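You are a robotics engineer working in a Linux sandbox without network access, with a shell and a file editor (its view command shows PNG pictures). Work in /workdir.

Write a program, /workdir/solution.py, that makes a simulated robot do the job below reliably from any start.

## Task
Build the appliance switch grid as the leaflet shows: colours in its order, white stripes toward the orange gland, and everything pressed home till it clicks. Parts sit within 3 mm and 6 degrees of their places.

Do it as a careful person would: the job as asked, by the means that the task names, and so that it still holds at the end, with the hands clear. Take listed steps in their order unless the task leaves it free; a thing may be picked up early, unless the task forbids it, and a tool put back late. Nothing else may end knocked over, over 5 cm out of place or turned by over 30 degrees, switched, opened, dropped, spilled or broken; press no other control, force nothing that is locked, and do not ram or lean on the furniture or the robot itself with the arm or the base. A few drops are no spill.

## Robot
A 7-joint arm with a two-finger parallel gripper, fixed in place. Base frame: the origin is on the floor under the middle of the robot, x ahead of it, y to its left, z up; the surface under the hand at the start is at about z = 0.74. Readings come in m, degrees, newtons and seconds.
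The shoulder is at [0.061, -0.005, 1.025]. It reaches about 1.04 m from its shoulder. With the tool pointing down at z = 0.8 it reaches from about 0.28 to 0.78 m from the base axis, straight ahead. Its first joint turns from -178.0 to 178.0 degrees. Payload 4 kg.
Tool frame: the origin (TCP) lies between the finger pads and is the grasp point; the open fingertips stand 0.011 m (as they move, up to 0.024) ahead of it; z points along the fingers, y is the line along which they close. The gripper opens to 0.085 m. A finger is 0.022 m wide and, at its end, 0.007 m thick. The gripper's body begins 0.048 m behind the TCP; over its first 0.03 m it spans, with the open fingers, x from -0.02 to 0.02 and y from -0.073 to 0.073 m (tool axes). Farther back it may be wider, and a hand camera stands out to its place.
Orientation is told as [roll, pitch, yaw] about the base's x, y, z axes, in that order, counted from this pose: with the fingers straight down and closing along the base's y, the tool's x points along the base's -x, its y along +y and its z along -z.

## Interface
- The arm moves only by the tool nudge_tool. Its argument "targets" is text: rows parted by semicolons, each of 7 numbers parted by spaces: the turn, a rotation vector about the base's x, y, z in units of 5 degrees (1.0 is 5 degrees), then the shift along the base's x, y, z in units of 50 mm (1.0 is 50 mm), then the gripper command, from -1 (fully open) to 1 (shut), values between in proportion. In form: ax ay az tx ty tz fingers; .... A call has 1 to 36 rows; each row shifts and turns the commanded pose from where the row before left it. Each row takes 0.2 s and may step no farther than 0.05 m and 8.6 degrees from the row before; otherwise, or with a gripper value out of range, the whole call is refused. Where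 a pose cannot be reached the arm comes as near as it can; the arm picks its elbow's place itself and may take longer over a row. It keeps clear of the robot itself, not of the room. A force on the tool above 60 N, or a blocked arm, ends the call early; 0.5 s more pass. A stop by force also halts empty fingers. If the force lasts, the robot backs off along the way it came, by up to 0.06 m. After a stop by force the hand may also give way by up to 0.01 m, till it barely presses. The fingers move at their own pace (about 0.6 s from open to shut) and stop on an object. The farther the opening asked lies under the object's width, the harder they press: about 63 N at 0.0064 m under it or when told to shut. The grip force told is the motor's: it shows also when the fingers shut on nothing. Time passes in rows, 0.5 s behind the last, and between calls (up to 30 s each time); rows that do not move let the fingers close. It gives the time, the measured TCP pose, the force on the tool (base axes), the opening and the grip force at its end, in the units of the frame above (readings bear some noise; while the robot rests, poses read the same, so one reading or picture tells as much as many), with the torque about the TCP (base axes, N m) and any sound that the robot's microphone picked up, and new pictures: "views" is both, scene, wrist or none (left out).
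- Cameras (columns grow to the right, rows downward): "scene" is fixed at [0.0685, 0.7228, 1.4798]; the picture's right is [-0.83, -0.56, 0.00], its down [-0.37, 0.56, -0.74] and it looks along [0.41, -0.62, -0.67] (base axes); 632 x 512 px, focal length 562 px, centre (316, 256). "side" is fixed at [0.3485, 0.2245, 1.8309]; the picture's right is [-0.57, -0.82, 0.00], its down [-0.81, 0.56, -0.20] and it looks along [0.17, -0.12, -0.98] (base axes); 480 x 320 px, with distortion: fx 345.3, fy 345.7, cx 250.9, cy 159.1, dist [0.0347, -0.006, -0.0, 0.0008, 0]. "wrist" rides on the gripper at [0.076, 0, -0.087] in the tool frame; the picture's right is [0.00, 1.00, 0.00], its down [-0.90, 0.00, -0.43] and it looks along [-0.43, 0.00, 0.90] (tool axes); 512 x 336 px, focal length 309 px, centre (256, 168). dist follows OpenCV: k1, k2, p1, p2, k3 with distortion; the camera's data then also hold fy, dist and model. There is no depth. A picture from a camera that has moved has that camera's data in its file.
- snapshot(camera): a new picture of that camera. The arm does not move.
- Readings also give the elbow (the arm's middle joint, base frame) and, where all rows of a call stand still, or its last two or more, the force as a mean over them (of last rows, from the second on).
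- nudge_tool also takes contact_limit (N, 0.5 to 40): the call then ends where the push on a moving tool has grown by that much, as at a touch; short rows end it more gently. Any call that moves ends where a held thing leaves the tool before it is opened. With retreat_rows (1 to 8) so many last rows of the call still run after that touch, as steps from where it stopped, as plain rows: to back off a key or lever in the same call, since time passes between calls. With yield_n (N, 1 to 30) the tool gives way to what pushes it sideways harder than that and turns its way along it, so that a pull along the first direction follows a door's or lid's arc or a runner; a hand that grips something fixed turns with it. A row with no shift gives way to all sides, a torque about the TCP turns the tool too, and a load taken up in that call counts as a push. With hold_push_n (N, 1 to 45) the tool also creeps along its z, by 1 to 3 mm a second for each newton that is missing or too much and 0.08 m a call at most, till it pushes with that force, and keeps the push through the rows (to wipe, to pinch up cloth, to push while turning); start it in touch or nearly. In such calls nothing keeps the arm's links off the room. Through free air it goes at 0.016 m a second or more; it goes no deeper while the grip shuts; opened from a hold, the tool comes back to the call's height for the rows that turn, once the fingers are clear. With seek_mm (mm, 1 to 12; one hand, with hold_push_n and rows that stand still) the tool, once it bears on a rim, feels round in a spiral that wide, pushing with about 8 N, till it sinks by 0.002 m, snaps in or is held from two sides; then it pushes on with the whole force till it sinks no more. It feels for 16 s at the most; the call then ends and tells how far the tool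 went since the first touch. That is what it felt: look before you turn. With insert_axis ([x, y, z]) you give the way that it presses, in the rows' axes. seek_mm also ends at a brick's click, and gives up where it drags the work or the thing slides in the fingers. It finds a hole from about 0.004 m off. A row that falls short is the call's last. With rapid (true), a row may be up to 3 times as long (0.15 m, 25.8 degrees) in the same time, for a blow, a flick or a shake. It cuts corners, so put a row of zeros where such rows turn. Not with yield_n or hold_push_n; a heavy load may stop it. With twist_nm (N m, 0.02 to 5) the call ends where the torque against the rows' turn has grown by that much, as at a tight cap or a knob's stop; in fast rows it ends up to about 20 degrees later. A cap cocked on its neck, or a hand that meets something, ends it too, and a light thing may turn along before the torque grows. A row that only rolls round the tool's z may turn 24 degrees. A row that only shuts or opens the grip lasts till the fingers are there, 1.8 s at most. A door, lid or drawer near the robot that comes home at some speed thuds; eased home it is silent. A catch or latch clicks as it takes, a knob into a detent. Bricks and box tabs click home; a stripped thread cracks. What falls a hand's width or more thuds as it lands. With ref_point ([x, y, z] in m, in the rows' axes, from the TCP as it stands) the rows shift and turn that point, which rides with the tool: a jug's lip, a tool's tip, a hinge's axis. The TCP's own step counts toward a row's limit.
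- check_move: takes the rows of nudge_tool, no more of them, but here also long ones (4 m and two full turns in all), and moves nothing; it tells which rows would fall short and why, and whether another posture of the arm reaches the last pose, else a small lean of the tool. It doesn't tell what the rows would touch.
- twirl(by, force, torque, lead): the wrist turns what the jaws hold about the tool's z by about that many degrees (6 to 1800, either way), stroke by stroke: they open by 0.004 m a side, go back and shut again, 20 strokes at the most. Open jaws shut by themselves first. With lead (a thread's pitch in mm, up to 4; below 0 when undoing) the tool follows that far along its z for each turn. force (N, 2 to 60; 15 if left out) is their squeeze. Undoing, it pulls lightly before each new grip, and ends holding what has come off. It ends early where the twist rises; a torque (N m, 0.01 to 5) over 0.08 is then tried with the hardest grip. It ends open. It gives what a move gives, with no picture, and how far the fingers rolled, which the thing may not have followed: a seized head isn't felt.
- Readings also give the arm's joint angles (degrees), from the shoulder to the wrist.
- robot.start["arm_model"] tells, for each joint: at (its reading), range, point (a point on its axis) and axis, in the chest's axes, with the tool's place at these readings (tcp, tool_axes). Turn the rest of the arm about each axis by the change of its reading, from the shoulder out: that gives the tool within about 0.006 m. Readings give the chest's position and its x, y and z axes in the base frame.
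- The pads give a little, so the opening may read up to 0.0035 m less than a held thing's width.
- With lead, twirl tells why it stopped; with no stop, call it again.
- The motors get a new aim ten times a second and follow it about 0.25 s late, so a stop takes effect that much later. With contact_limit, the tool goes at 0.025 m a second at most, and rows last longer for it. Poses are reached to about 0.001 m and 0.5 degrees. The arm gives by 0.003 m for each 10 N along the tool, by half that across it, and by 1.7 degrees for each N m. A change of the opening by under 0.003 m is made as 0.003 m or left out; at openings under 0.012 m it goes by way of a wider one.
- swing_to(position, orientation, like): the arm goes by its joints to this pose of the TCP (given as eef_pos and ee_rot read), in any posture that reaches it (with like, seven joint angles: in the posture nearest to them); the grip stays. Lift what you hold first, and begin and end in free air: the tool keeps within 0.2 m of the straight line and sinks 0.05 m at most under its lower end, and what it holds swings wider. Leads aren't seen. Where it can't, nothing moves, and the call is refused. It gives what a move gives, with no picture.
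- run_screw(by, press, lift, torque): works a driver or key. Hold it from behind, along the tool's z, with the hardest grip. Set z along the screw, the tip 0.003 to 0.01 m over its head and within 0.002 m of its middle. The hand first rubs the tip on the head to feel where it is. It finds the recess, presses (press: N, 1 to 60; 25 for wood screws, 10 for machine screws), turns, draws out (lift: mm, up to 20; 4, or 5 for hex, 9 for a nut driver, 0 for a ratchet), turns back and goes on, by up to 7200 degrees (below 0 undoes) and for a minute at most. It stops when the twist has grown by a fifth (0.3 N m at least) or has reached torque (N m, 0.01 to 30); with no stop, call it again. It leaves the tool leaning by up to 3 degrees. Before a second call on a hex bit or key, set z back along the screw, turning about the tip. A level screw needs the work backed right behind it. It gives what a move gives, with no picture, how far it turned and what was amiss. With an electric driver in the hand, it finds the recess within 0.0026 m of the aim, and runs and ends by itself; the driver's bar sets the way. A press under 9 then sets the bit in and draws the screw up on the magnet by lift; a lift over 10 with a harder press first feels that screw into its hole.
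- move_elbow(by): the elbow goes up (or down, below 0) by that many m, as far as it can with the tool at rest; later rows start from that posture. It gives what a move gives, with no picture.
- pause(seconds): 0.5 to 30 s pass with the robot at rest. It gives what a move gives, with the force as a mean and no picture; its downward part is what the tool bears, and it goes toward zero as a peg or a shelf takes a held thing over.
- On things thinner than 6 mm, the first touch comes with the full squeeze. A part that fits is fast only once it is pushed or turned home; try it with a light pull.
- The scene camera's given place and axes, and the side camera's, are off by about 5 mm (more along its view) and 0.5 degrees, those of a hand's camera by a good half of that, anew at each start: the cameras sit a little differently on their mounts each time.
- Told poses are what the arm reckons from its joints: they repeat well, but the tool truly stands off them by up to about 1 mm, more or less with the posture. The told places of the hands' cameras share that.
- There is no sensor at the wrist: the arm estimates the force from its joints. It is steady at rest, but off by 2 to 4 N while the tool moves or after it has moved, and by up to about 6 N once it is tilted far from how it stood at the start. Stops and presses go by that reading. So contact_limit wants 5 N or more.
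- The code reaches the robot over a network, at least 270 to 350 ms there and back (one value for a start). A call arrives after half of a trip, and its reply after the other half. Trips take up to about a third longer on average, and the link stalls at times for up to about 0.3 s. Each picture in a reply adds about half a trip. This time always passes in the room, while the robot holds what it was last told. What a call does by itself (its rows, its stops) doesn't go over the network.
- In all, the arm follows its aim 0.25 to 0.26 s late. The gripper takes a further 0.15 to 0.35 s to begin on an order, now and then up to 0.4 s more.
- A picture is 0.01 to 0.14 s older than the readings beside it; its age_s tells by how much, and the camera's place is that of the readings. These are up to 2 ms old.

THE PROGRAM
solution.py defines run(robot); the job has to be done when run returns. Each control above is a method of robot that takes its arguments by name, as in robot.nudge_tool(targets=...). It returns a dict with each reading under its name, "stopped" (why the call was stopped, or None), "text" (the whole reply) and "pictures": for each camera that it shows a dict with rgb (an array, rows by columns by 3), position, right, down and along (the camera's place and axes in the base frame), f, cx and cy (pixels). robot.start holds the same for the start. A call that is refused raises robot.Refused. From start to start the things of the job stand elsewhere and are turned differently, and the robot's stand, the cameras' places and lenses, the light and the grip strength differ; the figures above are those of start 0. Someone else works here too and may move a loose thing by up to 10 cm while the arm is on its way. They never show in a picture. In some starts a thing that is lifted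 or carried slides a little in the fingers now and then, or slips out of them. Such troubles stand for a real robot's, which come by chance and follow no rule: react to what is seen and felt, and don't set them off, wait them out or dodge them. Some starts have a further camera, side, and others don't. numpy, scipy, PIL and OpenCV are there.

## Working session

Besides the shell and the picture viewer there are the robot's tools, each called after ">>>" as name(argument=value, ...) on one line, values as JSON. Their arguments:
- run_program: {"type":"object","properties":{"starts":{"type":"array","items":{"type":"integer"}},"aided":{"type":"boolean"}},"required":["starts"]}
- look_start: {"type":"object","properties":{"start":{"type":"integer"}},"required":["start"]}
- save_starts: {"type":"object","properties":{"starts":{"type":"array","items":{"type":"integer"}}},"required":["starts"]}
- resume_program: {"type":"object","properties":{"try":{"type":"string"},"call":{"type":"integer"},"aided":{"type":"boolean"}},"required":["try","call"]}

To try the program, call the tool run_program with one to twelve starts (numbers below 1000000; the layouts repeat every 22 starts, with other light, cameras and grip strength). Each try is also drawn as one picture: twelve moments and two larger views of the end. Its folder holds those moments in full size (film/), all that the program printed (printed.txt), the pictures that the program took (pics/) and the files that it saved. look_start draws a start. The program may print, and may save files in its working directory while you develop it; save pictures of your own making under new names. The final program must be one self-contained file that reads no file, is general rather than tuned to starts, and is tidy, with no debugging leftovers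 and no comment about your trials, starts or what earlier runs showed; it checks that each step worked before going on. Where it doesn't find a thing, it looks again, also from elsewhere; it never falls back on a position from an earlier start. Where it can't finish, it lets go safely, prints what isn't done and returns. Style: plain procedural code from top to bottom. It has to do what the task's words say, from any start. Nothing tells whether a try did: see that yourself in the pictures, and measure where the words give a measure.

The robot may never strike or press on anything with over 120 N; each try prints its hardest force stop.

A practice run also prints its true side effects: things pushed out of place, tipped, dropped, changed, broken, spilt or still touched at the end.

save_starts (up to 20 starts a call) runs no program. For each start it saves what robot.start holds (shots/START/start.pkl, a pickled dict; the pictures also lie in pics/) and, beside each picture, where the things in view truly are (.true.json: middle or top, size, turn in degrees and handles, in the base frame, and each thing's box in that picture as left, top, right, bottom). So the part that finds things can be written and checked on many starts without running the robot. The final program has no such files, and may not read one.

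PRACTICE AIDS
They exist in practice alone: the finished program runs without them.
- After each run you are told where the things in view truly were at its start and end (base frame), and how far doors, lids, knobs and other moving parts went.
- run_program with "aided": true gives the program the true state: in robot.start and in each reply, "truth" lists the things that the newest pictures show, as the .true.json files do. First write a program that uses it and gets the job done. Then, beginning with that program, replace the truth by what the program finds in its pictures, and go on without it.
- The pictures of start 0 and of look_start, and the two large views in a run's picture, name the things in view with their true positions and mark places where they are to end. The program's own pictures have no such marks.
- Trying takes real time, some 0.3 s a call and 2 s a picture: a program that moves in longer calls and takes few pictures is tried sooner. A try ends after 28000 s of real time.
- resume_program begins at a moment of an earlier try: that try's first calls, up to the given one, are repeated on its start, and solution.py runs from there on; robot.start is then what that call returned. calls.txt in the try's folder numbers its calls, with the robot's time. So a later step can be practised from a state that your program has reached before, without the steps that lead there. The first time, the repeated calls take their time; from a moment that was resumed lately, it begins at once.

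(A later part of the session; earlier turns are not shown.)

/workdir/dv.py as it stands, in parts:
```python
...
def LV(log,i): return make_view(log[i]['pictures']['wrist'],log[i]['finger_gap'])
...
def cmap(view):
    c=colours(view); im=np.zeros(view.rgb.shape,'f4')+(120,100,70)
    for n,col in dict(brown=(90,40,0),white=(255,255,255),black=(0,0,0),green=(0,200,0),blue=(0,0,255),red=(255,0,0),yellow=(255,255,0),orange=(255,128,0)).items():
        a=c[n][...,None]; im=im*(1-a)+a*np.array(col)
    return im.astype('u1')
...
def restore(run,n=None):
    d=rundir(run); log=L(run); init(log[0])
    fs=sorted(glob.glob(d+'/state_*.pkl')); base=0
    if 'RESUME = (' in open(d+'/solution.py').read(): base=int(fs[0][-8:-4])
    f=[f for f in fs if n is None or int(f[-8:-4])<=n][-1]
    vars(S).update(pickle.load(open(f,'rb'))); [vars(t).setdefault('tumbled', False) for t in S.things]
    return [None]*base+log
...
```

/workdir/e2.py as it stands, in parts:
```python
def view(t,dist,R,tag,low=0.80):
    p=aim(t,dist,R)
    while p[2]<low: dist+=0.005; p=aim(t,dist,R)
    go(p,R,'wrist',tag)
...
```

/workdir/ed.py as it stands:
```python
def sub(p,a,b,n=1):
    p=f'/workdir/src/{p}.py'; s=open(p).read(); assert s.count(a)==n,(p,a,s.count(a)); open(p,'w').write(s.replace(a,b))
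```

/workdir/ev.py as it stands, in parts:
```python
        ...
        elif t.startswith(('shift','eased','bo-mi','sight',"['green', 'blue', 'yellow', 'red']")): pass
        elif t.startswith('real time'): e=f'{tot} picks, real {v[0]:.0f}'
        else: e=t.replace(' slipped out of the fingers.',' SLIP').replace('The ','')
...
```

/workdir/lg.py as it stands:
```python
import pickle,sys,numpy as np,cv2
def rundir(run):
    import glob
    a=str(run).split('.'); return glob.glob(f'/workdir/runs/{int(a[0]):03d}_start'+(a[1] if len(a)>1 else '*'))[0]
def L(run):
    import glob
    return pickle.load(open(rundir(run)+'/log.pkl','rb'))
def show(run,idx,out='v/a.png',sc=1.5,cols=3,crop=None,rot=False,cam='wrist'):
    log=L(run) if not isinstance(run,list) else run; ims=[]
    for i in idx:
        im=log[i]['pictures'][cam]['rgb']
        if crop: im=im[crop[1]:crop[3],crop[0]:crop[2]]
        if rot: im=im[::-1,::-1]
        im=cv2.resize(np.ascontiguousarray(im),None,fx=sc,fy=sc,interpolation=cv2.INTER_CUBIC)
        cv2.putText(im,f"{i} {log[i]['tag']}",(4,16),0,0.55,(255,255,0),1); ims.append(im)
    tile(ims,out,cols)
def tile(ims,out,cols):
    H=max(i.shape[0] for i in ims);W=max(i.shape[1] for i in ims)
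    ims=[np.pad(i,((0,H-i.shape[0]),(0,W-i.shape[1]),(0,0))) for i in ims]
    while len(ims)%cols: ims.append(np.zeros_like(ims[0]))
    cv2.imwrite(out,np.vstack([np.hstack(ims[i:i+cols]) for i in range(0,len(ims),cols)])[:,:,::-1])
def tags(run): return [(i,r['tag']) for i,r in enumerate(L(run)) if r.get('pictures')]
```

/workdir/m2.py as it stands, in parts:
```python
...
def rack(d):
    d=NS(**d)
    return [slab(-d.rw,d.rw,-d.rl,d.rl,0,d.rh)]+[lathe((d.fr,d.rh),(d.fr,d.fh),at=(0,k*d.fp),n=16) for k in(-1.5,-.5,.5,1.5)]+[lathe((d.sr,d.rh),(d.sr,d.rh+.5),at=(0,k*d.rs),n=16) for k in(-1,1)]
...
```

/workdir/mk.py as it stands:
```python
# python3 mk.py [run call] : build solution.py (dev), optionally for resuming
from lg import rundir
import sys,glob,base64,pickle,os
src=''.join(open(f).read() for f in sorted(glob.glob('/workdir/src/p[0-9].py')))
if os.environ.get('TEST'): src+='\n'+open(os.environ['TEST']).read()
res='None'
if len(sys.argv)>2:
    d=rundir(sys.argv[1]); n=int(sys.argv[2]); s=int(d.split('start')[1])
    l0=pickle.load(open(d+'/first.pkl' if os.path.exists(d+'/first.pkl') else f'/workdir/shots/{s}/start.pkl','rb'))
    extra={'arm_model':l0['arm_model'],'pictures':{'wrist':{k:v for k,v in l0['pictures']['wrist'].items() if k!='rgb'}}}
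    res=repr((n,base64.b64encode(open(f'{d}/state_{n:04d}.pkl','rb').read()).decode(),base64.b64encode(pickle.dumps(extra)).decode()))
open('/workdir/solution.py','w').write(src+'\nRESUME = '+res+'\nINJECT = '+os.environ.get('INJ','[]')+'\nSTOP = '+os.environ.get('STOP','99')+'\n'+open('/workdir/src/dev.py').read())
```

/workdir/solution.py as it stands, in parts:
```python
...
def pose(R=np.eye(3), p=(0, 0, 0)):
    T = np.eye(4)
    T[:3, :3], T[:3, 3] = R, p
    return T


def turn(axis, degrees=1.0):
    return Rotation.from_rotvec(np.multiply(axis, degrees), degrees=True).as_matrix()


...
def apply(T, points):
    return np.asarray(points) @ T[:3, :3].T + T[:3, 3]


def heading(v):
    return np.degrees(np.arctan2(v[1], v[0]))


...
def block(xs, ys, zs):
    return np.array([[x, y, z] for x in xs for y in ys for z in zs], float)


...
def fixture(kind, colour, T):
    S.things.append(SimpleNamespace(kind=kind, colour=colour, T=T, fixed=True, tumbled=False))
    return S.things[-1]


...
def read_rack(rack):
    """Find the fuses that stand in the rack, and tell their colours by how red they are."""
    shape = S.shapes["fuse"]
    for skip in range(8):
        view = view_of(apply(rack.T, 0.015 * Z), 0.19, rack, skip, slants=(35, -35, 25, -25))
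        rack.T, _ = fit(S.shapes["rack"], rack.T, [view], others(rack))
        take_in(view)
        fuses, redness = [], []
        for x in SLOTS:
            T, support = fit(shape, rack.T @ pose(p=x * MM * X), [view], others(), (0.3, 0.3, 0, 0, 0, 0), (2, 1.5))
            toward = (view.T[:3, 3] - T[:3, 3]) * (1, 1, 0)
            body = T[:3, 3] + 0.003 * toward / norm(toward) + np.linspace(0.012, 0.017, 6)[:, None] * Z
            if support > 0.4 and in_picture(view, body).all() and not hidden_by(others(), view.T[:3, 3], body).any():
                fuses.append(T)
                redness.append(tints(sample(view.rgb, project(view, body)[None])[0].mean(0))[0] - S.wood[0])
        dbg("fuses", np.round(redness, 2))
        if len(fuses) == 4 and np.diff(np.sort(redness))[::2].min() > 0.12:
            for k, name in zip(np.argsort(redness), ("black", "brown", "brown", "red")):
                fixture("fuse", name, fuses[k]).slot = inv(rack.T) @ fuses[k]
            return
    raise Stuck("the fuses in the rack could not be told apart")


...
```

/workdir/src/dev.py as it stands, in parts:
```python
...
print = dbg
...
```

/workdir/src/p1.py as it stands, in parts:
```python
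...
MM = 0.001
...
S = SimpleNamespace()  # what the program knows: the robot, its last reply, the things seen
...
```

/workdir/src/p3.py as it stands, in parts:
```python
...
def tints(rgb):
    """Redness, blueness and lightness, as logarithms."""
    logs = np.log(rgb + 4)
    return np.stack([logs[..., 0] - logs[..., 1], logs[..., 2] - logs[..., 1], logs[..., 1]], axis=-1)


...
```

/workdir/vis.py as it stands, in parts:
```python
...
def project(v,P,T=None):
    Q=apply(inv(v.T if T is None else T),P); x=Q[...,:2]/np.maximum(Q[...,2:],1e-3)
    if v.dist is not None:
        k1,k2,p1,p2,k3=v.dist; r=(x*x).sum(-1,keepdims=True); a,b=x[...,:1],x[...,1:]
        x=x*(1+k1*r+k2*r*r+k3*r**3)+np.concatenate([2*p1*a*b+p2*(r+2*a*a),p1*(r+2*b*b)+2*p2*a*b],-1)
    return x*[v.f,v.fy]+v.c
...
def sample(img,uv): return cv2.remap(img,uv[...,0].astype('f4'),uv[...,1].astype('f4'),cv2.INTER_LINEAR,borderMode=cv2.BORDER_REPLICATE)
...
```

View /workdir/v/a.png

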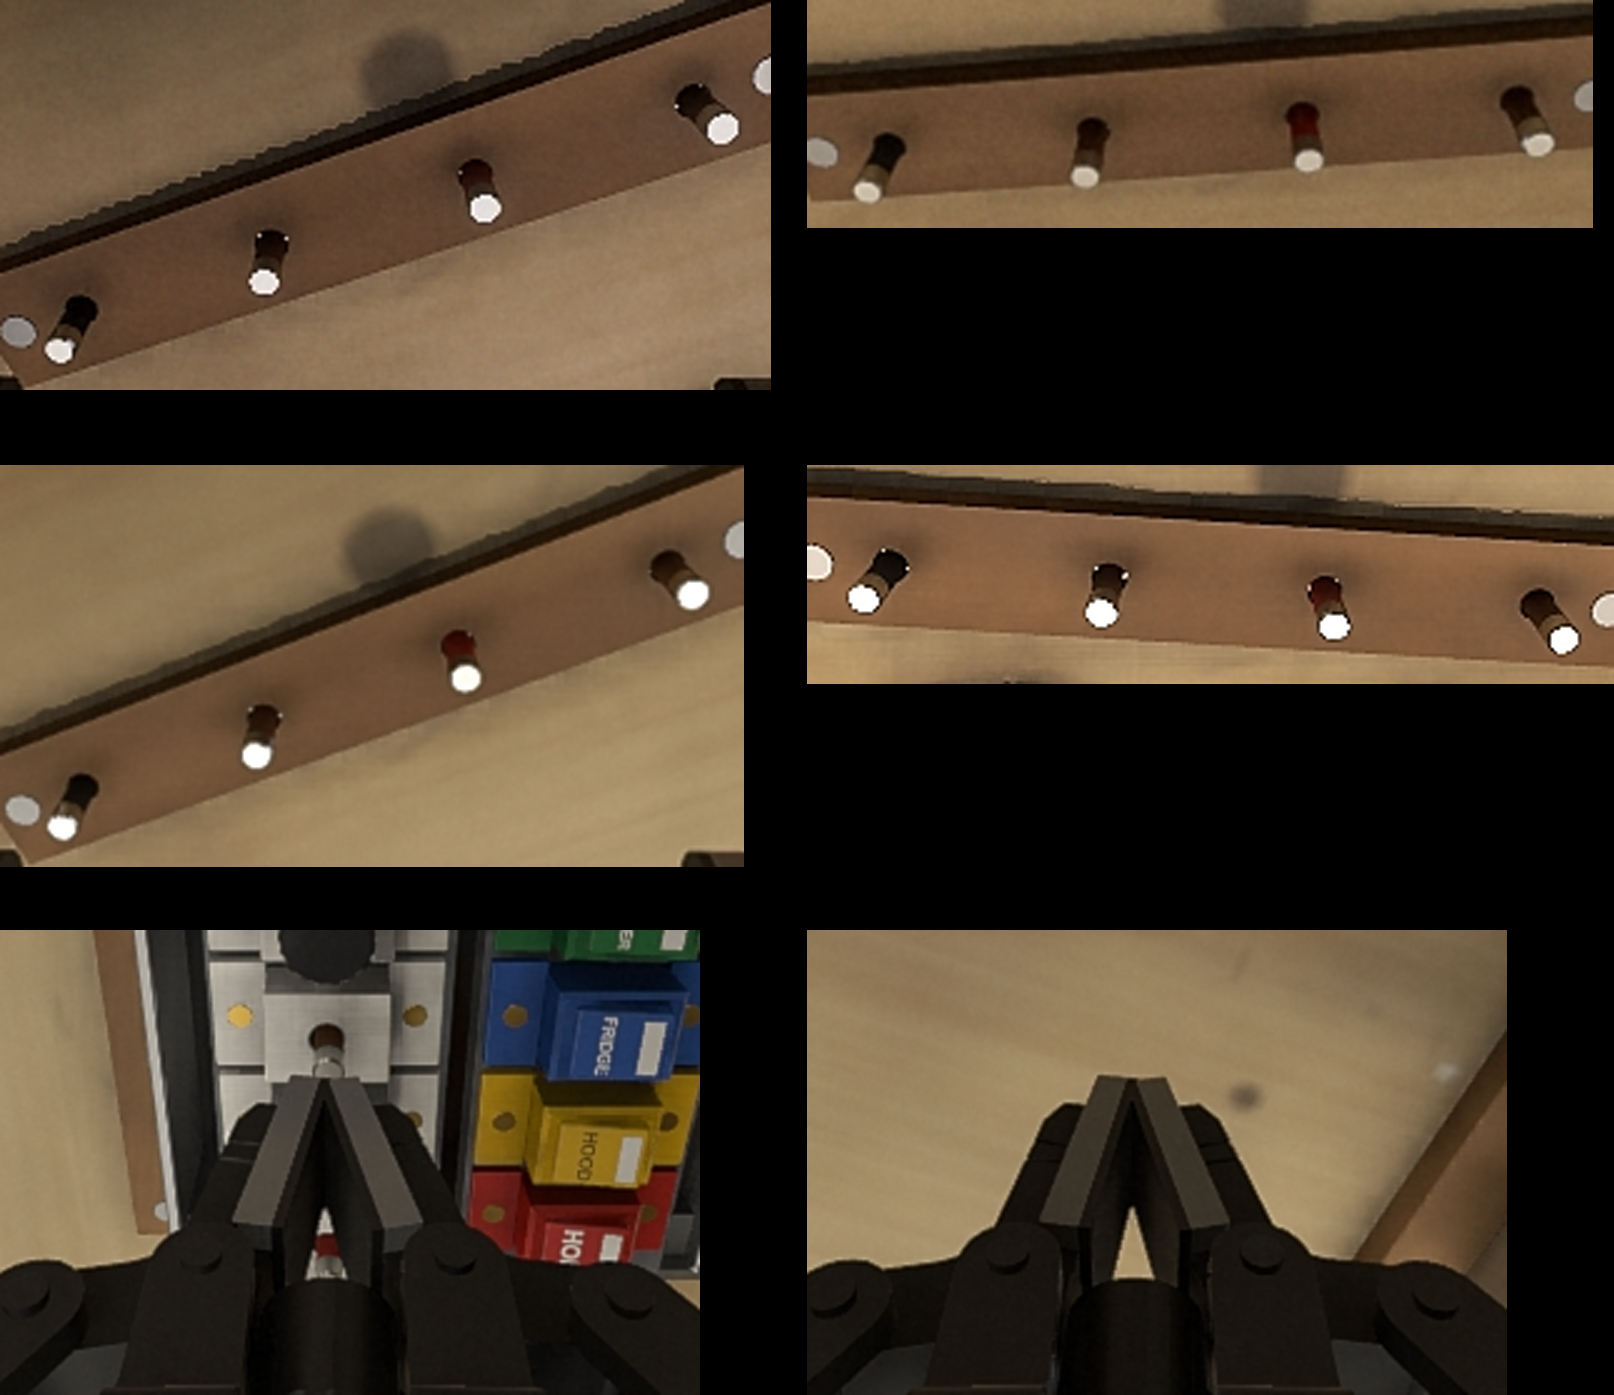

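```bash
cd /workdir; awk '$1>=568 && $1<=590' runs/030_start12/moves.txt | sed -e 's/ q \[[^]]*\]//' | cut -c1-200; ./sm.sh 30.12 560 600; python3 - <<'E'
from lg import *
log=L('30.12'); 
for i in (573,574,575): print(log[i]['text'][:600].replace('\n',' | '))
E
```

```text
568 send<travel<pick_up  1205.5 [0.6953, 0.0152, 0.8127] [0.1, -0.3, 176.0] F [1.2, 1.1, 0.2] g 0.0286 0.1 
569 take_view<pick_up  1205.5 [0.6953, 0.0152, 0.8127] [0.1, -0.3, 176.0] F [1.2, 1.1, 0.2] g 0.0286 0.1 ['taken']
570 send<pick_up  1207.1 [0.6951, 0.0152, 0.797] [0.1, -0.2, 176.0] F [1.0, 1.0, 0.4] g 0.0286 0.1 
571 send<pick_up {'contact_limit': 8} 1209.5 [0.6953, 0.0151, 0.7662] [0.1, -0.3, 176.0] F [0.6, 1.2, 0.8] g 0.0286 0.1 
572 send<set_opening<pick_up  1211.1 [0.6951, 0.0151, 0.7662] [0.1, -0.3, 176.0] F [0.28, 1.19, 1.0] g 0.0167 52.8 
573 send<lift<pick_up  1212.3 [0.6953, 0.0153, 0.8156] [0.1, -0.3, 176.0] F [1.0, 1.3, -1.2] g 0.0167 52.9 
574 send<travel<aim_at<thread<fit_in  1216.7 [0.6793, 0.0152, 0.8592] [0.1, -0.1, -90.0] F [1.84, 1.29, 0.47] g 0.0136 46.5 
575 send<travel<aim_at<thread<fit_in  1220.3 [0.5398, 0.0137, 0.8593] [0.1, -0.1, -90.0] F [0.8, 0.2, 0.7] g 0.0136 47.0 
576 take_view<aim_at<thread<fit_in  1220.3 [0.5398, 0.0137, 0.8593] [0.1, -0.1, -90.0] F [0.8, 0.2, 0.7] g 0.0136 47.0 ['taken']
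577 send<travel<put_down  1225.2 [0.541, 0.1808, 0.8154] [-0.2, -0.1, -159.2] F [0.0, 1.3, -0.7] g 0.0136 46.5 
578 take_view<put_down  1225.2 [0.541, 0.1808, 0.8154] [-0.2, -0.1, -159.2] F [0.0, 1.3, -0.7] g 0.0136 46.5 ['taken']
579 send<put_down  1226.7 [0.5411, 0.181, 0.797] [-0.2, -0.1, -159.2] F [-0.7, 1.5, 1.0] g 0.0133 46.9 
580 send<put_down {'contact_limit': 6} 1230.3 [0.5415, 0.1806, 0.7627] [-0.2, -0.1, -159.2] F [0.7, 0.5, 1.6] g 0.0133 46.9 ['stopped in row 14: the force on the tool changed by as much as was ask']
581 send<set_opening<let_go<put_down  1231.5 [0.5414, 0.1809, 0.7631] [-0.2, -0.1, -159.2] F [0.55, 0.62, 1.69] g 0.0279 0.1 
582 send<let_go<put_down  1232.7 [0.5411, 0.1801, 0.8078] [-0.2, 0.0, -159.2] F [0.5, 0.4, -0.9] g 0.0286 0.0 
583 send<travel<view_from<view_of<look_at<choose  1235.1 [0.5232, 0.1742, 0.8276] [0.1, 15.4, -159.6] F [0.7, 1.1, -0.2] g 0.0286 0.0 
584 send<set_opening<view_from<view_of<look_at<choose  1236.9 [0.5233, 0.1742, 0.8274] [0.2, 15.3, -159.6] F [0.71, 0.9, -0.33] g 0.0853 0.0 
585 take_view<view_from<view_of<look_at<choose  1236.9 [0.5233, 0.1742, 0.8274] [0.2, 15.3, -159.6] F [0.7, 0.9, -0.2] g 0.0853 0.0 ['taken']
586 send<travel<view_from<find_open_end<choose  1239.0 [0.5211, 0.1702, 0.8186] [-0.3, 15.5, -159.8] F [0.8, 0.3, 0.9] g 0.0853 0.0 
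587 take_view<view_from<find_open_end<choose  1239.0 [0.5211, 0.1702, 0.8186] [-0.3, 15.5, -159.8] F [0.8, 0.3, 0.9] g 0.0853 0.0 ['taken']
588 send<travel<pick_up  1243.3 [0.5407, 0.1768, 0.8122] [0.2, -0.3, -164.1] F [-0.1, 0.0, -0.2] g 0.0289 0.0 
589 take_view<pick_up  1243.3 [0.5407, 0.1768, 0.8122] [0.2, -0.3, -164.1] F [-0.1, 0.0, -0.2] g 0.0289 0.0 ['taken']
590 send<pick_up  1244.9 [0.5404, 0.1779, 0.7968] [-0.2, 0.1, -164.1] F [-0.1, 0.7, 0.1] g 0.0289 0.1 
 ok
[562] #17 t1193 |hollow 1 10 0.03 >black cap .69 .01 .75 t0 m1.75 g17 0 .01 final |load 0.3 [0.1 -0. 0.0] [0. -0.0 -0. ] |load 0.3 [-0.0 -0. -0.0] [0. -0.0 -0. ] |down at [0.64 -0.06 -3.5 ] |hollow 1 10 0.02 >black cap .54 .18 .75 t0 m1.7 g17 0 .01 final |touch 1.6 |click@24
clock: 1212.3 | eef_pos: [0.6953, 0.0153, 0.8156] | ee_rot: [0.1, -0.3, 176.0] | wrist_force: [1.0, 1.3, -1.2] | ft_torque: [-0.25, 0.02, -0.08] | finger_gap: 0.0167 | finger_force: 52.9 | joint angles: [3.8, 56.6, 6.0, 58.1, -5.4, 65.9, -2.3] | elbow: [0.411, 0.0179, 1.2559] | joints allow a turn about the tool's z of: [190.0, -200.0] | chest position: [0.0002, -0.0, 1.0248] | chest axes: [[1.0, 0.0, -0.0001], [0.0, 1.0, 0.0], [0.0001, 0.0, 1.0]]
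clock: 1216.7 | eef_pos: [0.6793, 0.0152, 0.8592] | ee_rot: [0.1, -0.1, -90.0] | wrist_force: [2.0, 1.3, 0.2] | mean force: [1.84, 1.29, 0.47] | ft_torque: [-0.24, 0.3, -0.04] | finger_gap: 0.0136 | finger_force: 46.5 | joint angles: [-5.6, 52.5, -15.9, 60.7, 13.6, 68.3, 80.7] | elbow: [0.3901, -0.0381, 1.2829] | joints allow a turn about the tool's z of: [290.0, -110.0] | chest position: [0.0001, -0.0, 1.0248] | chest axes: [[1.0, 0.0, 0.0], [0.0, 1.0, 0.0], [0.0, 0.0, 1.0]]
clock: 1220.3 | eef_pos: [0.5398, 0.0137, 0.8593] | ee_rot: [0.1, -0.1, -90.0] | wrist_force: [0.8, 0.2, 0.7] | ft_torque: [-0.15, 0.19, -0.03] | finger_gap: 0.0136 | finger_force: 47.0 | joint angles: [-9.7, 36.1, -17.5, 95.0, 13.3, 50.8, 76.9] | elbow: [0.302, -0.0471, 1.366] | joints allow a turn about the tool's z of: [320.0, -140.0] | chest position: [0.0001, -0.0, 1.0248] | chest axes: [[1.0, 0.0, 0.0], [0.0, 1.0, 0.0], [0.0, 0.0, 1.0]]
```

```bash
cd /workdir; python3 - <<'E'
from dv import *
np.set_printoptions(precision=2)
for run in ('30.28','30.32','30.12','30.11','30.13','30.29'):
    log=restore(run,80); i=[i for i,r in enumerate(log) if r.get('pictures') and 'read_rack' in r['tag']][-1]
    v=LV(log,i); print(run,'wood',S.wood)
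    for t in [t for t in S.things if t.kind=='fuse']:
        T=t.T; toward=(v.T[:3,3]-T[:3,3])*(1,1,0); toward/=norm(toward); side=np.cross(Z,toward)
        hs=np.arange(10,21.1,1)*MM
        P=T[:3,3]+.003*toward+hs[:,None,None]*Z+np.array([-1,0,1])[None,:,None]*MM*side
        c=sample(v.rgb,project(v,P)).mean(1)
        if run in('30.28','30.11'): print('  ',t.colour[:3],tints(c)[:,0]-S.wood[0],c[3].round())
        else: print('  ',t.colour[:3],np.percentile(tints(c)[2:8,0]-S.wood[0],[0,50,100]),end='')
    print()
E
```

```text
30.28 wood [ 0.19 -0.26  4.81]
   bla [0.6  0.27 0.19 0.2  0.2  0.13 0.09 0.1  0.15 0.28 0.37 0.12] [5. 2. 2.]
   bro [0.8  0.54 0.41 0.43 0.44 0.38 0.33 0.31 0.32 0.32 0.22 0.1 ] [17.  7.  3.]
   bro [0.77 0.68 0.6  0.66 0.69 0.6  0.49 0.46 0.42 0.43 0.35 0.22] [17.  5.  3.]
   red [1.22 1.05 0.92 0.89 0.87 0.84 0.78 0.7  0.63 0.54 0.41 0.23] [29.  7.  4.]

30.32 wood [ 0.2  -0.35  4.69]
   bla [0.07 0.13 0.18]   bro [0.54 0.63 0.73]   bro [0.54 0.7  0.81]   red [1.21 1.29 1.4 ]
30.12 wood [ 0.16 -0.32  4.82]
   bla [0.03 0.06 0.16]   bro [0.39 0.43 0.55]   bro [0.41 0.43 0.49]   red [1.13 1.21 1.23]
30.11 wood [ 0.19 -0.33  4.94]
   bla [0.49 0.24 0.13 0.1  0.1  0.07 0.05 0.03 0.02 0.06 0.18 0.09] [16. 11.  6.]
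   bro [0.72 0.48 0.43 0.41 0.39 0.36 0.34 0.35 0.31 0.28 0.24 0.15] [28. 14.  6.]
   bro [1.06 0.64 0.54 0.51 0.47 0.46 0.44 0.43 0.41 0.44 0.47 0.13] [29. 12.  5.]
   red [1.31 1.06 1.01 0.99 0.99 0.96 0.92 0.86 0.78 0.69 0.49 0.31] [43. 10.  5.]

30.13 wood [ 0.15 -0.27  4.72]
   bla [0.02 0.05 0.17]   bro [0.39 0.42 0.53]   bro [0.48 0.51 0.62]   red [0.97 1.07 1.12]
30.29 wood [ 0.22 -0.31  4.69]
   bla [0.06 0.11 0.21]   bro [0.46 0.48 0.64]   bro [0.41 0.46 0.69]   red [0.91 1.12 1.2 ]
```

```bash
cd /workdir; python3 - <<'E'
from ed import sub
sub('p4','''    shape = S.shapes["fuse"]
    for skip in range(8):''','''    shape, readings = S.shapes["fuse"], []
    for skip in range(8):''')
sub('p4','''            toward = (view.T[:3, 3] - T[:3, 3]) * (1, 1, 0)
            body = T[:3, 3] + 0.003 * toward / norm(toward) + np.linspace(0.012, 0.017, 6)[:, None] * Z
''','''            facing = pose(turn(Z, heading((view.T - T)[:3, 3])), T[:3, 3])
            body = apply(facing, block((3,), (-1, 0, 1), range(12, 17)) * MM)
''')
sub('p4','''        if len(fuses) == 4 and np.diff(np.sort(redness))[::2].min() > 0.12:
            for k, name in zip(np.argsort(redness), ("black", "brown", "brown", "red")):
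                fixture("fuse", name, fuses[k]).slot = inv(rack.T) @ fuses[k]
            return
''','''        if len(fuses) == 4:
            readings.append(redness)
            redness = np.mean(readings, axis=0)
            if np.diff(np.sort(redness))[::2].min() > 0.24 / np.sqrt(len(readings)):
                for k, name in zip(np.argsort(redness), ("black", "brown", "brown", "red")):
                    fixture("fuse", name, fuses[k]).slot = inv(rack.T) @ fuses[k]
                return
''')
E
INJ="[dict(fuse=0.4,cap=0.2,frame=0.2,plate=0.3,switch=0.08,holder=0.08)]" python3 mk.py; python3 -m py_compile solution.py; rm -f runs/030*/log.pkl.bak
```

```text
(no output)
```

>>> run_program(starts=[35,14,15,16,17,18])

```text
start 35: the program ran to its end; ended at 1444 s after 729 calls; force stops 0; side effects: none; picture: runs/031_start35/film.png
truly, at the start (base frame, m): brown fuse middle [0.72, -0.132, 0.753], turned -90.0 degrees; brown fuse middle [0.72, -0.222, 0.753], turned -90.0 degrees; black fuse middle [0.72, -0.087, 0.753], turned -90.0 degrees; red fuse middle [0.72, -0.177, 0.753], turned -90.0 degrees; grid frame middle [0.369, 0.212, 0.745], turned -91.0 degrees; grid frame middle [0.85, 0.473, 0.745], turned 77.0 degrees; washer switch middle [0.711, -0.272, 0.752], turned -126.0 degrees; fridge switch middle [0.663, -0.054, 0.752], turned -179.0 degrees; hood switch middle [0.559, -0.132, 0.752], turned 173.0 degrees; hob switch middle [0.583, -0.22, 0.752], turned -121.0 degrees; fuse holder middle [0.467, 0.007, 0.752], turned -153.0 degrees; fuse holder middle [0.748, 0.065, 0.752], turned 164.0 degrees; fuse holder middle [0.896, -0.252, 0.752], turned -7.0 degrees; fuse holder middle [0.463, -0.238, 0.752], turned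 92.0 degrees; fuse cap middle [0.779, 0.495, 0.748], turned -162.0 degrees; fuse cap middle [0.751, 0.2, 0.748], turned 10.0 degrees
truly, at the end (base frame, m): grid frame middle [0.65, 0.1, 0.791], turned -90.0 degrees; grid frame middle [0.59, 0.1, 0.791], turned -90.0 degrees; washer switch middle [0.649, 0.142, 0.793], turned -90.0 degrees; fridge switch middle [0.649, 0.114, 0.793], turned -90.0 degrees; hood switch middle [0.649, 0.086, 0.793], turned -90.0 degrees; hob switch middle [0.649, 0.058, 0.793], turned -90.0 degrees; fuse holder middle [0.59, 0.142, 0.791], turned -90.0 degrees; fuse holder middle [0.589, 0.086, 0.791], turned -90.0 degrees; fuse holder middle [0.589, 0.058, 0.791], turned -90.0 degrees; fuse holder middle [0.589, 0.114, 0.791], turned -90.0 degrees; fuse cap middle [0.589, 0.058, 0.817], turned -178.0 degrees; fuse cap middle [0.589, 0.086, 0.817], turned 91.0 degrees; fuse cap middle [0.589, 0.114, 0.817], turned 42.0 degrees; fuse cap middle [0.59, 0.142, 0.817], turned 17.0 degrees; cover plate middle [0.62, 0.1, 0.8], turned -90.0 degrees; leaflet middle [0.927, 0.032, 0.873], turned -84.0 degrees

start 14: the program ran to its end; ended at 1703 s after 796 calls; force stops 0; side effects: none; picture: runs/031_start14/film.png
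truly, at the start (base frame, m): brown fuse middle [0.72, -0.183, 0.753], turned -90.0 degrees; brown fuse middle [0.72, -0.273, 0.753], turned -90.0 degrees; black fuse middle [0.72, -0.138, 0.753], turned -90.0 degrees; red fuse middle [0.72, -0.228, 0.753], turned -90.0 degrees; grid frame middle [0.442, -0.087, 0.745], turned 177.0 degrees; grid frame middle [0.651, 0.275, 0.745], turned 22.0 degrees; washer switch middle [0.532, -0.27, 0.752], turned 143.0 degrees; fridge switch middle [0.491, 0.025, 0.752], turned -115.0 degrees; hood switch middle [0.444, -0.17, 0.752], turned -149.0 degrees; hob switch middle [0.506, 0.191, 0.752], turned 144.0 degrees; fuse holder middle [0.82, -0.214, 0.752], turned -107.0 degrees; fuse holder middle [0.743, -0.009, 0.752], turned 126.0 degrees; fuse holder middle [0.627, -0.271, 0.752], turned -70.0 degrees; fuse holder middle [0.482, -0.366, 0.752], turned -16.0 degrees; fuse cap middle [0.689, 0.2, 0.748], turned -11.0 degrees; fuse cap middle [0.77, 0.221, 0.748], turned 158.0 degrees
truly, at the end (base frame, m): grid frame middle [0.65, 0.05, 0.791], turned -90.0 degrees; grid frame middle [0.59, 0.05, 0.791], turned -90.0 degrees; washer switch middle [0.649, 0.092, 0.793], turned -90.0 degrees; fridge switch middle [0.649, 0.064, 0.793], turned -90.0 degrees; hood switch middle [0.649, 0.036, 0.793], turned -90.0 degrees; hob switch middle [0.649, 0.008, 0.793], turned -90.0 degrees; fuse holder middle [0.589, 0.008, 0.791], turned -90.0 degrees; fuse holder middle [0.59, 0.036, 0.791], turned -90.0 degrees; fuse holder middle [0.59, 0.064, 0.791], turned -90.0 degrees; fuse holder middle [0.59, 0.092, 0.791], turned -90.0 degrees; fuse cap middle [0.59, 0.064, 0.817], turned 71.0 degrees; fuse cap middle [0.59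, 0.036, 0.817], turned -120.0 degrees; fuse cap middle [0.589, 0.008, 0.817], turned -28.0 degrees; fuse cap middle [0.59, 0.092, 0.817], turned -4.0 degrees; cover plate middle [0.62, 0.05, 0.8], turned -90.0 degrees; leaflet middle [0.945, 0.08, 0.873], turned -76.0 degrees

start 15: the program ran to its end; ended at 1330 s after 614 calls; force stops 0; side effects: none; picture: runs/031_start15/film.png
truly, at the start (base frame, m): brown fuse middle [0.67, -0.182, 0.753], turned -90.0 degrees; brown fuse middle [0.67, -0.272, 0.753], turned -90.0 degrees; black fuse middle [0.67, -0.137, 0.753], turned -90.0 degrees; red fuse middle [0.67, -0.227, 0.753], turned -90.0 degrees; grid frame middle [0.387, 0.121, 0.745], turned 76.0 degrees; grid frame middle [0.602, 0.247, 0.745], turned -76.0 degrees; washer switch middle [0.45, -0.101, 0.752], turned 78.0 degrees; fridge switch middle [0.409, -0.025, 0.752], turned -56.0 degrees; hood switch middle [0.419, -0.297, 0.752], turned -74.0 degrees; hob switch middle [0.381, -0.113, 0.752], turned -9.0 degrees; fuse holder middle [0.589, -0.315, 0.752], turned 156.0 degrees; fuse holder middle [0.688, 0.043, 0.752], turned -28.0 degrees; fuse holder middle [0.675, -0.366, 0.752], turned -47.0 degrees; fuse holder middle [0.52, -0.153, 0.752], turned 163.0 degrees; fuse cap middle [0.691, 0.23, 0.748], turned -8.0 degrees; fuse cap middle [0.685, 0.301, 0.748], turned -48.0 degrees
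truly, at the end (base frame, m): brown fuse middle [0.54, 0.092, 0.809], turned 15.0 degrees; brown fuse middle [0.539, 0.065, 0.809], turned 160.0 degrees; black fuse middle [0.539, 0.037, 0.809], turned 47.0 degrees; red fuse middle [0.649, -0.144, 0.743], turned 174.0 degrees; grid frame middle [0.6, 0.05, 0.791], turned 90.0 degrees; grid frame middle [0.54, 0.05, 0.791], turned -90.0 degrees; washer switch middle [0.599, 0.092, 0.793], turned -90.0 degrees; fridge switch middle [0.599, 0.064, 0.793], turned -90.0 degrees; hood switch middle [0.599, 0.036, 0.793], turned -90.0 degrees; hob switch middle [0.599, 0.008, 0.793], turned -90.0 degrees; fuse holder middle [0.539, 0.064, 0.791], turned -90.0 degrees; fuse holder middle [0.539, 0.036, 0.791], turned -90.0 degrees; fuse holder middle [0.54, 0.008, 0.791], turned -90.0 degrees; fuse holder middle [0.539, 0.092, 0.791], turned 90.0 degrees; fuse cap middle [0.691, 0.23, 0.748], turned -8.0 degrees; fuse cap middle [0.685, 0.301, 0.748], turned -48.0 degrees

start 16: the program ran to its end; ended at 1720 s after 823 calls; force stops 0; side effects: none; picture: runs/031_start16/film.png
truly, at the start (base frame, m): brown fuse middle [0.72, -0.232, 0.753], turned -90.0 degrees; brown fuse middle [0.72, -0.322, 0.753], turned -90.0 degrees; black fuse middle [0.72, -0.187, 0.753], turned -90.0 degrees; red fuse middle [0.72, -0.277, 0.753], turned -90.0 degrees; grid frame middle [0.42, 0.168, 0.745], turned 70.0 degrees; grid frame middle [0.65, 0.21, 0.745], turned -74.0 degrees; washer switch middle [0.404, 0.037, 0.752], turned 146.0 degrees; fridge switch middle [0.512, -0.152, 0.752], turned 7.0 degrees; hood switch middle [0.682, -0.392, 0.752], turned 46.0 degrees; hob switch middle [0.583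, -0.128, 0.752], turned -6.0 degrees; fuse holder middle [0.755, -0.121, 0.752], turned -104.0 degrees; fuse holder middle [0.375, -0.265, 0.752], turned -123.0 degrees; fuse holder middle [0.512, -0.422, 0.752], turned 77.0 degrees; fuse holder middle [0.657, -0.179, 0.752], turned 163.0 degrees; fuse cap middle [0.534, 0.178, 0.748], turned 41.0 degrees; fuse cap middle [0.788, 0.058, 0.748], turned -157.0 degrees
truly, at the end (base frame, m): grid frame middle [0.65, 0.0, 0.791], turned 90.0 degrees; grid frame middle [0.59, 0.0, 0.791], turned -90.0 degrees; washer switch middle [0.65, 0.042, 0.793], turned -90.0 degrees; fridge switch middle [0.65, 0.014, 0.793], turned -90.0 degrees; hood switch middle [0.649, -0.014, 0.793], turned -90.0 degrees; hob switch middle [0.649, -0.041, 0.793], turned -90.0 degrees; fuse holder middle [0.589, -0.042, 0.791], turned 90.0 degrees; fuse holder middle [0.59, 0.042, 0.791], turned -90.0 degrees; fuse holder middle [0.59, 0.014, 0.791], turned -90.0 degrees; fuse holder middle [0.59, -0.014, 0.791], turned 90.0 degrees; fuse cap middle [0.59, 0.042, 0.817], turned 115.0 degrees; fuse cap middle [0.59, 0.014, 0.817], turned -114.0 degrees; fuse cap middle [0.589, -0.042, 0.817], turned 71.0 degrees; fuse cap middle [0.59, -0.014, 0.817], turned -175.0 degrees; cover plate middle [0.62, 0.0, 0.8], turned -90.0 degrees; leaflet middle [0.918, -0.043, 0.873], turned -88.0 degrees

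start 17: the program ran to its end; ended at 1869 s after 877 calls; force stops 0; side effects: none; picture: runs/031_start17/film.png
truly, at the start (base frame, m): brown fuse middle [0.72, -0.132, 0.753], turned -90.0 degrees; black fuse middle [0.72, -0.087, 0.753], turned -90.0 degrees; red fuse middle [0.72, -0.177, 0.753], turned -90.0 degrees; grid frame middle [0.373, 0.213, 0.745], turned -40.0 degrees; grid frame middle [0.557, 0.326, 0.745], turned -98.0 degrees; washer switch middle [0.759, -0.247, 0.752], turned 15.0 degrees; fridge switch middle [0.418, 0.084, 0.752], turned 63.0 degrees; hood switch middle [0.417, -0.036, 0.752], turned 90.0 degrees; hob switch middle [0.485, -0.233, 0.752], turned -163.0 degrees; fuse holder middle [0.642, 0.264, 0.752], turned -116.0 degrees; fuse holder middle [0.526, -0.155, 0.752], turned -96.0 degrees; fuse holder middle [0.567, -0.322, 0.752], turned -116.0 degrees; fuse holder middle [0.759, -0.097, 0.752], turned -12.0 degrees; fuse cap middle [0.418, 0.458, 0.748], turned 63.0 degrees; fuse cap middle [0.733, 0.47, 0.748], turned 140.0 degrees; fuse cap middle [0.763, 0.196, 0.748], turned 114.0 degrees
truly, at the end (base frame, m): grid frame middle [0.65, 0.1, 0.791], turned -90.0 degrees; grid frame middle [0.59, 0.1, 0.791], turned -90.0 degrees; washer switch middle [0.649, 0.142, 0.793], turned -90.0 degrees; fridge switch middle [0.65, 0.114, 0.793], turned -90.0 degrees; hood switch middle [0.65, 0.086, 0.793], turned -90.0 degrees; hob switch middle [0.649, 0.058, 0.793], turned -90.0 degrees; fuse holder middle [0.589, 0.058, 0.791], turned -90.0 degrees; fuse holder middle [0.59, 0.142, 0.791], turned -90.0 degrees; fuse holder middle [0.59, 0.114, 0.791], turned -90.0 degrees; fuse holder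 middle [0.589, 0.086, 0.791], turned -90.0 degrees; fuse cap middle [0.59, 0.142, 0.817], turned 100.0 degrees; fuse cap middle [0.589, 0.058, 0.817], turned 169.0 degrees; fuse cap middle [0.589, 0.086, 0.817], turned 180.0 degrees; fuse cap middle [0.59, 0.114, 0.817], turned 81.0 degrees; cover plate middle [0.62, 0.1, 0.8], turned -90.0 degrees; leaflet middle [0.929, 0.089, 0.873], turned -96.0 degrees

start 18: the program ran to its end; ended at 507 s after 238 calls; force stops 0; side effects: none; picture: runs/031_start18/film.png
truly, at the start (base frame, m): brown fuse middle [0.72, -0.222, 0.753], turned -90.0 degrees; red fuse middle [0.72, -0.177, 0.753], turned -90.0 degrees; grid frame middle [0.459, 0.325, 0.745], turned 27.0 degrees; grid frame middle [0.616, 0.3, 0.745], turned 94.0 degrees; washer switch middle [0.77, -0.011, 0.752], turned 17.0 degrees; fridge switch middle [0.443, 0.164, 0.752], turned 10.0 degrees; hood switch middle [0.442, 0.049, 0.752], turned -106.0 degrees; hob switch middle [0.573, -0.217, 0.752], turned 166.0 degrees; fuse holder middle [0.598, -0.127, 0.752], turned 70.0 degrees; fuse holder middle [0.456, -0.035, 0.752], turned -140.0 degrees; fuse holder middle [0.355, -0.248, 0.752], turned -94.0 degrees; fuse holder middle [0.645, -0.273, 0.752], turned 20.0 degrees; fuse cap middle [0.543, 0.236, 0.748], turned -18.0 degrees; fuse cap middle [0.727, 0.411, 0.748], turned 63.0 degrees; fuse cap middle [0.419, 0.24, 0.748], turned 90.0 degrees; fuse cap middle [0.699, 0.364, 0.748], turned 148.0 degrees
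truly, at the end (base frame, m): grid frame middle [0.65, 0.1, 0.791], turned -90.0 degrees; grid frame middle [0.59, 0.1, 0.791], turned 90.0 degrees; washer switch middle [0.65, 0.142, 0.793], turned -90.0 degrees; fridge switch middle [0.48, 0.321, 0.761], turned 137.0 degrees; hood switch middle [0.442, 0.049, 0.752], turned -106.0 degrees; hob switch middle [0.573, -0.217, 0.752], turned 166.0 degrees; fuse holder middle [0.598, -0.127, 0.752], turned 70.0 degrees; fuse holder middle [0.456, -0.035, 0.752], turned -140.0 degrees; fuse holder middle [0.355, -0.248, 0.752], turned -94.0 degrees; fuse holder middle [0.645, -0.273, 0.752], turned 20.0 degrees; fuse cap middle [0.543, 0.236, 0.748], turned -18.0 degrees; fuse cap middle [0.727, 0.411, 0.748], turned 63.0 degrees; fuse cap middle [0.419, 0.24, 0.748], turned 90.0 degrees; fuse cap middle [0.699, 0.364, 0.748], turned 148.0 degrees; cover plate middle [0.605, 0.472, 0.773], turned -90.0 degrees
```

```bash
cd /workdir; sed -i "s/        elif t.startswith('real time')/        elif t.startswith('hollow'): e=t if .12<v[2]<.8 else None\n        elif t.startswith('tumbled'): e=None if n==globals().get('lastn') else f'study {v[0]:.2f} {v[1]:.2f} {v[2]:.2f} m{v[3]:.1f}'; lastn=n\n        elif t.startswith('Stopped'): e=t.split('Not fitted')[0]\n        elif t.startswith('real time')/" ev.py; python3 ev.py 31
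```

```text
== 031_start14 [0 ] inject [(14, 'travel', 0.26), (18, 'travel', 0.33), (19, 'travel', 0.52)] | [371 ho] last look 0.8 0.6 | [396 ho] touch at 21.9 [0.6 0.2] | [424 ho] last look 0.8 0.6 | [471 fu] touch at 10.2 [0.3 -0.3] | [528 fu] red fuse SLIP | [533 fu] in rack 0.4 | [537 fu] in rack 0.4 | [547 fu] study 0.69 -0.20 0.74 m1.4 | [547 fu] red fuse 0.69 -0.2 0.74 tilt 90 merit 1.39 grip 6 40 5.89 0.56 -0.14 0.74 0 50 | [550 fu] last look 0.7 0.5 | [570 fu] study 0.56 -0.14 0.75 m1.4 | [570 fu] red fuse 0.56 -0.14 0.75 tilt 180 merit 1.38 grip 6 0 0.0 final | [684 ca] black cap SLIP | [692 ca] black cap 0.64 0.23 0.75 tilt 90 merit 1.74 grip 17 0 0.09 0.53 0.22 0.75 90 0 | [709 ca] black cap 0.54 0.22 0.75 tilt 90 merit 1.77 grip 17 25 1.02 0.5  0.26 0.74 0 65 | cap 4 picks | [758 pl] white plate SLIP | [773 pl] study 0.62 0.35 0.76 m1.7 | [773 pl] white plate 0.62 0.35 0.76 tilt 9 merit 1.7 grip 61 9 0.13 final | [795 pl] switch grid is built. | [796 pl] 37 picks, real 1596
== 031_start15 [0 ] inject [(7, 'travel', 0.52), (12, 'travel', 0.3), (14, 'travel', 0.45)] | [282 ho] last look 0.9 0.6 | [289 ho] white holder SLIP | [352 ho] last look 0.9 0.6 | [510 fu] brown fuse SLIP | [514 fu] in rack 0.4 | [516 fu] in rack 0.5 | [524 fu] study 0.61 -0.25 0.74 m1.4 | [524 fu] brown fuse 0.61 -0.25 0.74 tilt 90 merit 1.44 grip 6 25 4.07 0.54 -0.2  0.74 0 65 | [546 fu] study 0.54 -0.20 0.75 m1.4 | [546 fu] brown fuse 0.54 -0.2 0.75 tilt 0 merit 1.41 grip 6 0 0.01 final | [590 fu] red fuse SLIP | [594 fu] in rack 0.5 | [596 fu] in rack 0.5 | [598 fu] in rack 0.6 | [600 fu] in rack 0.3 | [603 fu] in rack 0.4 | [605 fu] in rack 0.4 | [613 fu] study 0.65 -0.14 0.74 m1.4 | [613 fu] Stopped: a red fuse cannot be gripped.  | [614 fu] 29 picks, real 1227
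== 031_start16 [0 ] inject [(3, 'travel', 0.2), (12, 'travel', 0.08), (15, 'travel', 0.33)] | [111 sw] green switch SLIP | [139 sw] green switch SLIP | switch 5 picks | [214 sw] touch at 21.0 [0.2 -0.2] | [274 sw] red switch SLIP | [297 sw] red switch 0.54 -0.22 0.76 tilt 0 merit 1.42 grip 26 0 0.16 final | [368 ho] white holder SLIP | [380 ho] white holder SLIP | [416 ho] touch at 21.9 [0.9 -0.2] | holder 4 picks | [445 ho] last look 0.8 0.6 | [509 ho] touch at 22.8 [0.6 -0.2] | [510 ho] touch at 22.0 [0.5 -0.1] | [543 fu] seated 0.8 [-0.2 -0.9 2.8] [0.1 -0.1 -0.] | [557 fu] brown fuse SLIP | [562 fu] in rack 0.2 | [565 fu] in rack 0.3 | [574 fu] study 0.58 -0.17 0.75 m0.4 | [581 fu] study 0.71 -0.32 0.76 m1.4 | [581 fu] brown fuse 0.71 -0.32 0.76 tilt 0 merit 1.36 grip 6 10 0.11 final | [593 fu] touch at 11.2 [0.7 -0.0] | [650 ca] black cap SLIP | [822 pl] switch grid is built. | [823 pl] 39 picks, real 1612
== 031_start17 [0 ] inject [(14, 'travel', 0.41), (16, 'travel', 0.06), (19, 'travel', 0.35)] | [17 ] unwound [46.7, 15.1, 0.9, 84.9, -1.0, 40.2, 1.1] | [143 sw] green switch 0.62 -0.24 0.76 tilt 0 merit 1.43 grip 26 0 0.16 final | [195 sw] study 0.46 0.30 0.76 m1.5 | [207 sw] touch at 21.2 [0.8 -0.5] | [245 sw] touch at 21.1 [0.7 0.4] | [246 sw] touch at 21.1 [0.3 0.4] | [251 sw] touch at 21.2 [0.6 0.3] | [252 sw] touch at 21.4 [0.8 0.5] | [254 sw] sought 13.4 [-0.17 -0.5] | [290 sw] stripe 0.4 | [334 ho] touch at 22.1 [0.8 -0.5] | [347 ho] white holder 0.57 -0.32 0.75 tilt 85 merit 1.42 grip 26 15 0.53 0.5  -0.28 0.76 0 70 | [389 ho] white holder 0.64 0.26 0.75 tilt 85 merit 1.41 grip 26 0 0.08 0.5  0.28 0.75 85 0 | [417 ho] study 0.76 -0.10 0.75 m1.4 | [417 ho] white holder 0.76 -0.1 0.75 tilt 85 merit 1.43 grip 26 25 5.79 0.58 -0.1  0.76 0 60 | [433 ho] white holder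 0.58 -0.1 0.76 tilt 0 merit 1.43 grip 26 0 0.16 final | [466 ho] study 0.50 0.28 0.75 m1.5 | [466 ho] white holder 0.5 0.28 0.75 tilt 86 merit 1.49 grip 26 16 0.38 0.5  0.28 0.76 0 70 | [468 ho] last look 0.1 0.0 | [495 ho] study 0.53 0.24 0.75 m1.5 | [495 ho] white holder 0.53 0.24 0.75 tilt 86 merit 1.5 grip 26 16 0.27 0.5  0.28 0.76 0 70 | [563 fu] touch at 11.7 [0.4 0.2] | [564 fu] touch at 11.5 [0.4 0.3] | [569 fu] touch at 10.7 [0.5 -0.4] | [570 fu] touch at 10.6 [0.4 -0.2] | [572 fu] sought -1.2 [0.51 -0.35] | [604 fu] red fuse SLIP | [608 fu] in rack 0.4 | [610 fu] in rack 0.3 | [618 fu] study 0.60 -0.13 0.74 m1.4 | [618 fu] red fuse 0.6 -0.13 0.74 tilt 90 merit 1.43 grip 6 25 3.98 0.56 -0.14 0.74 0 65 | [639 fu] study 0.56 -0.14 0.75 m1.3 | [639 fu] red fuse 0.56 -0.14 0.75 tilt 180 merit 1.32 grip 6 0 0.0 final | [641 fu] last look 0.5 0.8 | [691 ca] black cap SLIP | [803 pl] white plate 0.6 0.47 0.77 tilt 0 merit 1.41 grip 61 5 1.15 0.4  0.4  0.74 0 5 | [812 pl] white plate SLIP | [827 pl] study 0.53 0.47 0.77 m1.6 | [827 pl] white plate 0.53 0.47 0.77 tilt 13 merit 1.56 grip 61 13 0.29 final | [852 pl] study 0.53 0.48 0.77 m1.6 | [852 pl] white plate 0.53 0.48 0.77 tilt 13 merit 1.58 grip 61 13 0.28 final | [876 pl] switch grid is built. | [877 pl] 37 picks, real 1750
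== 031_start18 [0 ] inject [(6, 'travel', 0.05), (14, 'travel', 0.44), (16, 'travel', 0.17), (19, 'travel', 0.2)] | [56 ] fuses [0.48 0.78 0.48 0.26] | [124 sw] green switch 0.52 -0.26 0.76 tilt 0 merit 1.43 grip 26 0 0.16 final | [182 sw] last look 0.8 0.5 | [185 sw] blue switch 0.48 0.32 0.76 tilt 0 merit 1.43 grip 26 0 0.16 final | [187 sw] last look 0.9 0.5 | [190 sw] blue switch 0.48 0.32 0.76 tilt 0 merit 1.44 grip 26 0 0.16 final | [192 sw] last look 0.8 0.5 | [195 sw] blue switch 0.48 0.32 0.76 tilt 0 merit 1.41 grip 26 0 0.16 final | [197 sw] last look 0.8 0.5 | [200 sw] blue switch 0.48 0.32 0.76 tilt 0 merit 1.43 grip 26 0 0.16 final | [202 sw] last look 0.8 0.5 | [205 sw] blue switch 0.48 0.32 0.76 tilt 0 merit 1.44 grip 26 0 0.16 final | [207 sw] last look 0.9 0.5 | [210 sw] blue switch 0.48 0.32 0.76 tilt 0 merit 1.41 grip 26 0 0.16 final | [212 sw] last look 0.8 0.5 | [215 sw] blue switch 0.48 0.32 0.76 tilt 0 merit 1.4 grip 26 0 0.16 final | [217 sw] last look 0.9 0.5 | [220 sw] blue switch 0.48 0.32 0.76 tilt 0 merit 1.42 grip 26 0 0.16 final | [222 sw] last look 0.8 0.5 | [225 sw] blue switch 0.48 0.32 0.76 tilt 0 merit 1.43 grip 26 0 0.16 final | [227 sw] last look 0.9 0.5 | [230 sw] blue switch 0.48 0.32 0.76 tilt 0 merit 1.42 grip 26 0 0.16 final | [232 sw] last look 0.9 0.5 | [235 sw] blue switch 0.48 0.32 0.76 tilt 0 merit 1.43 grip 26 0 0.16 final | [237 sw] last look 0.9 0.5 | [237 sw] Stopped: the blue switch would not go in.  | [238 sw] 18 picks, real 469
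== 031_start35 [0 ] inject [(1, 'travel', 0.52)] | [68 fr] grey frame SLIP | [99 fr] slide grey frame [0.85 0.47 0.74] [0.01 -0.07 0.] 45 | [224 sw] stripe 0.4 | [324 ho] last look 0.8 0.6 | [415 ho] last look 0.9 0.6 | [728 pl] switch grid is built. | [729 pl] 34 picks, real 1439
```

```bash
cd /workdir; python3 - <<'E'
from dv import *
log=restore('31.18',170); print(S.wood)
ims=[]
for i in (180,182,56):
    v=LV(log,i); ims+= [cv2.resize(v.rgb.astype('u1'),None,fx=1.4,fy=1.4), cv2.resize(cmap(v),None,fx=1.4,fy=1.4)]
tile(ims,'v/a.png',2)
E
```

```text
[ 0.1823 -0.2939  4.7005]
```

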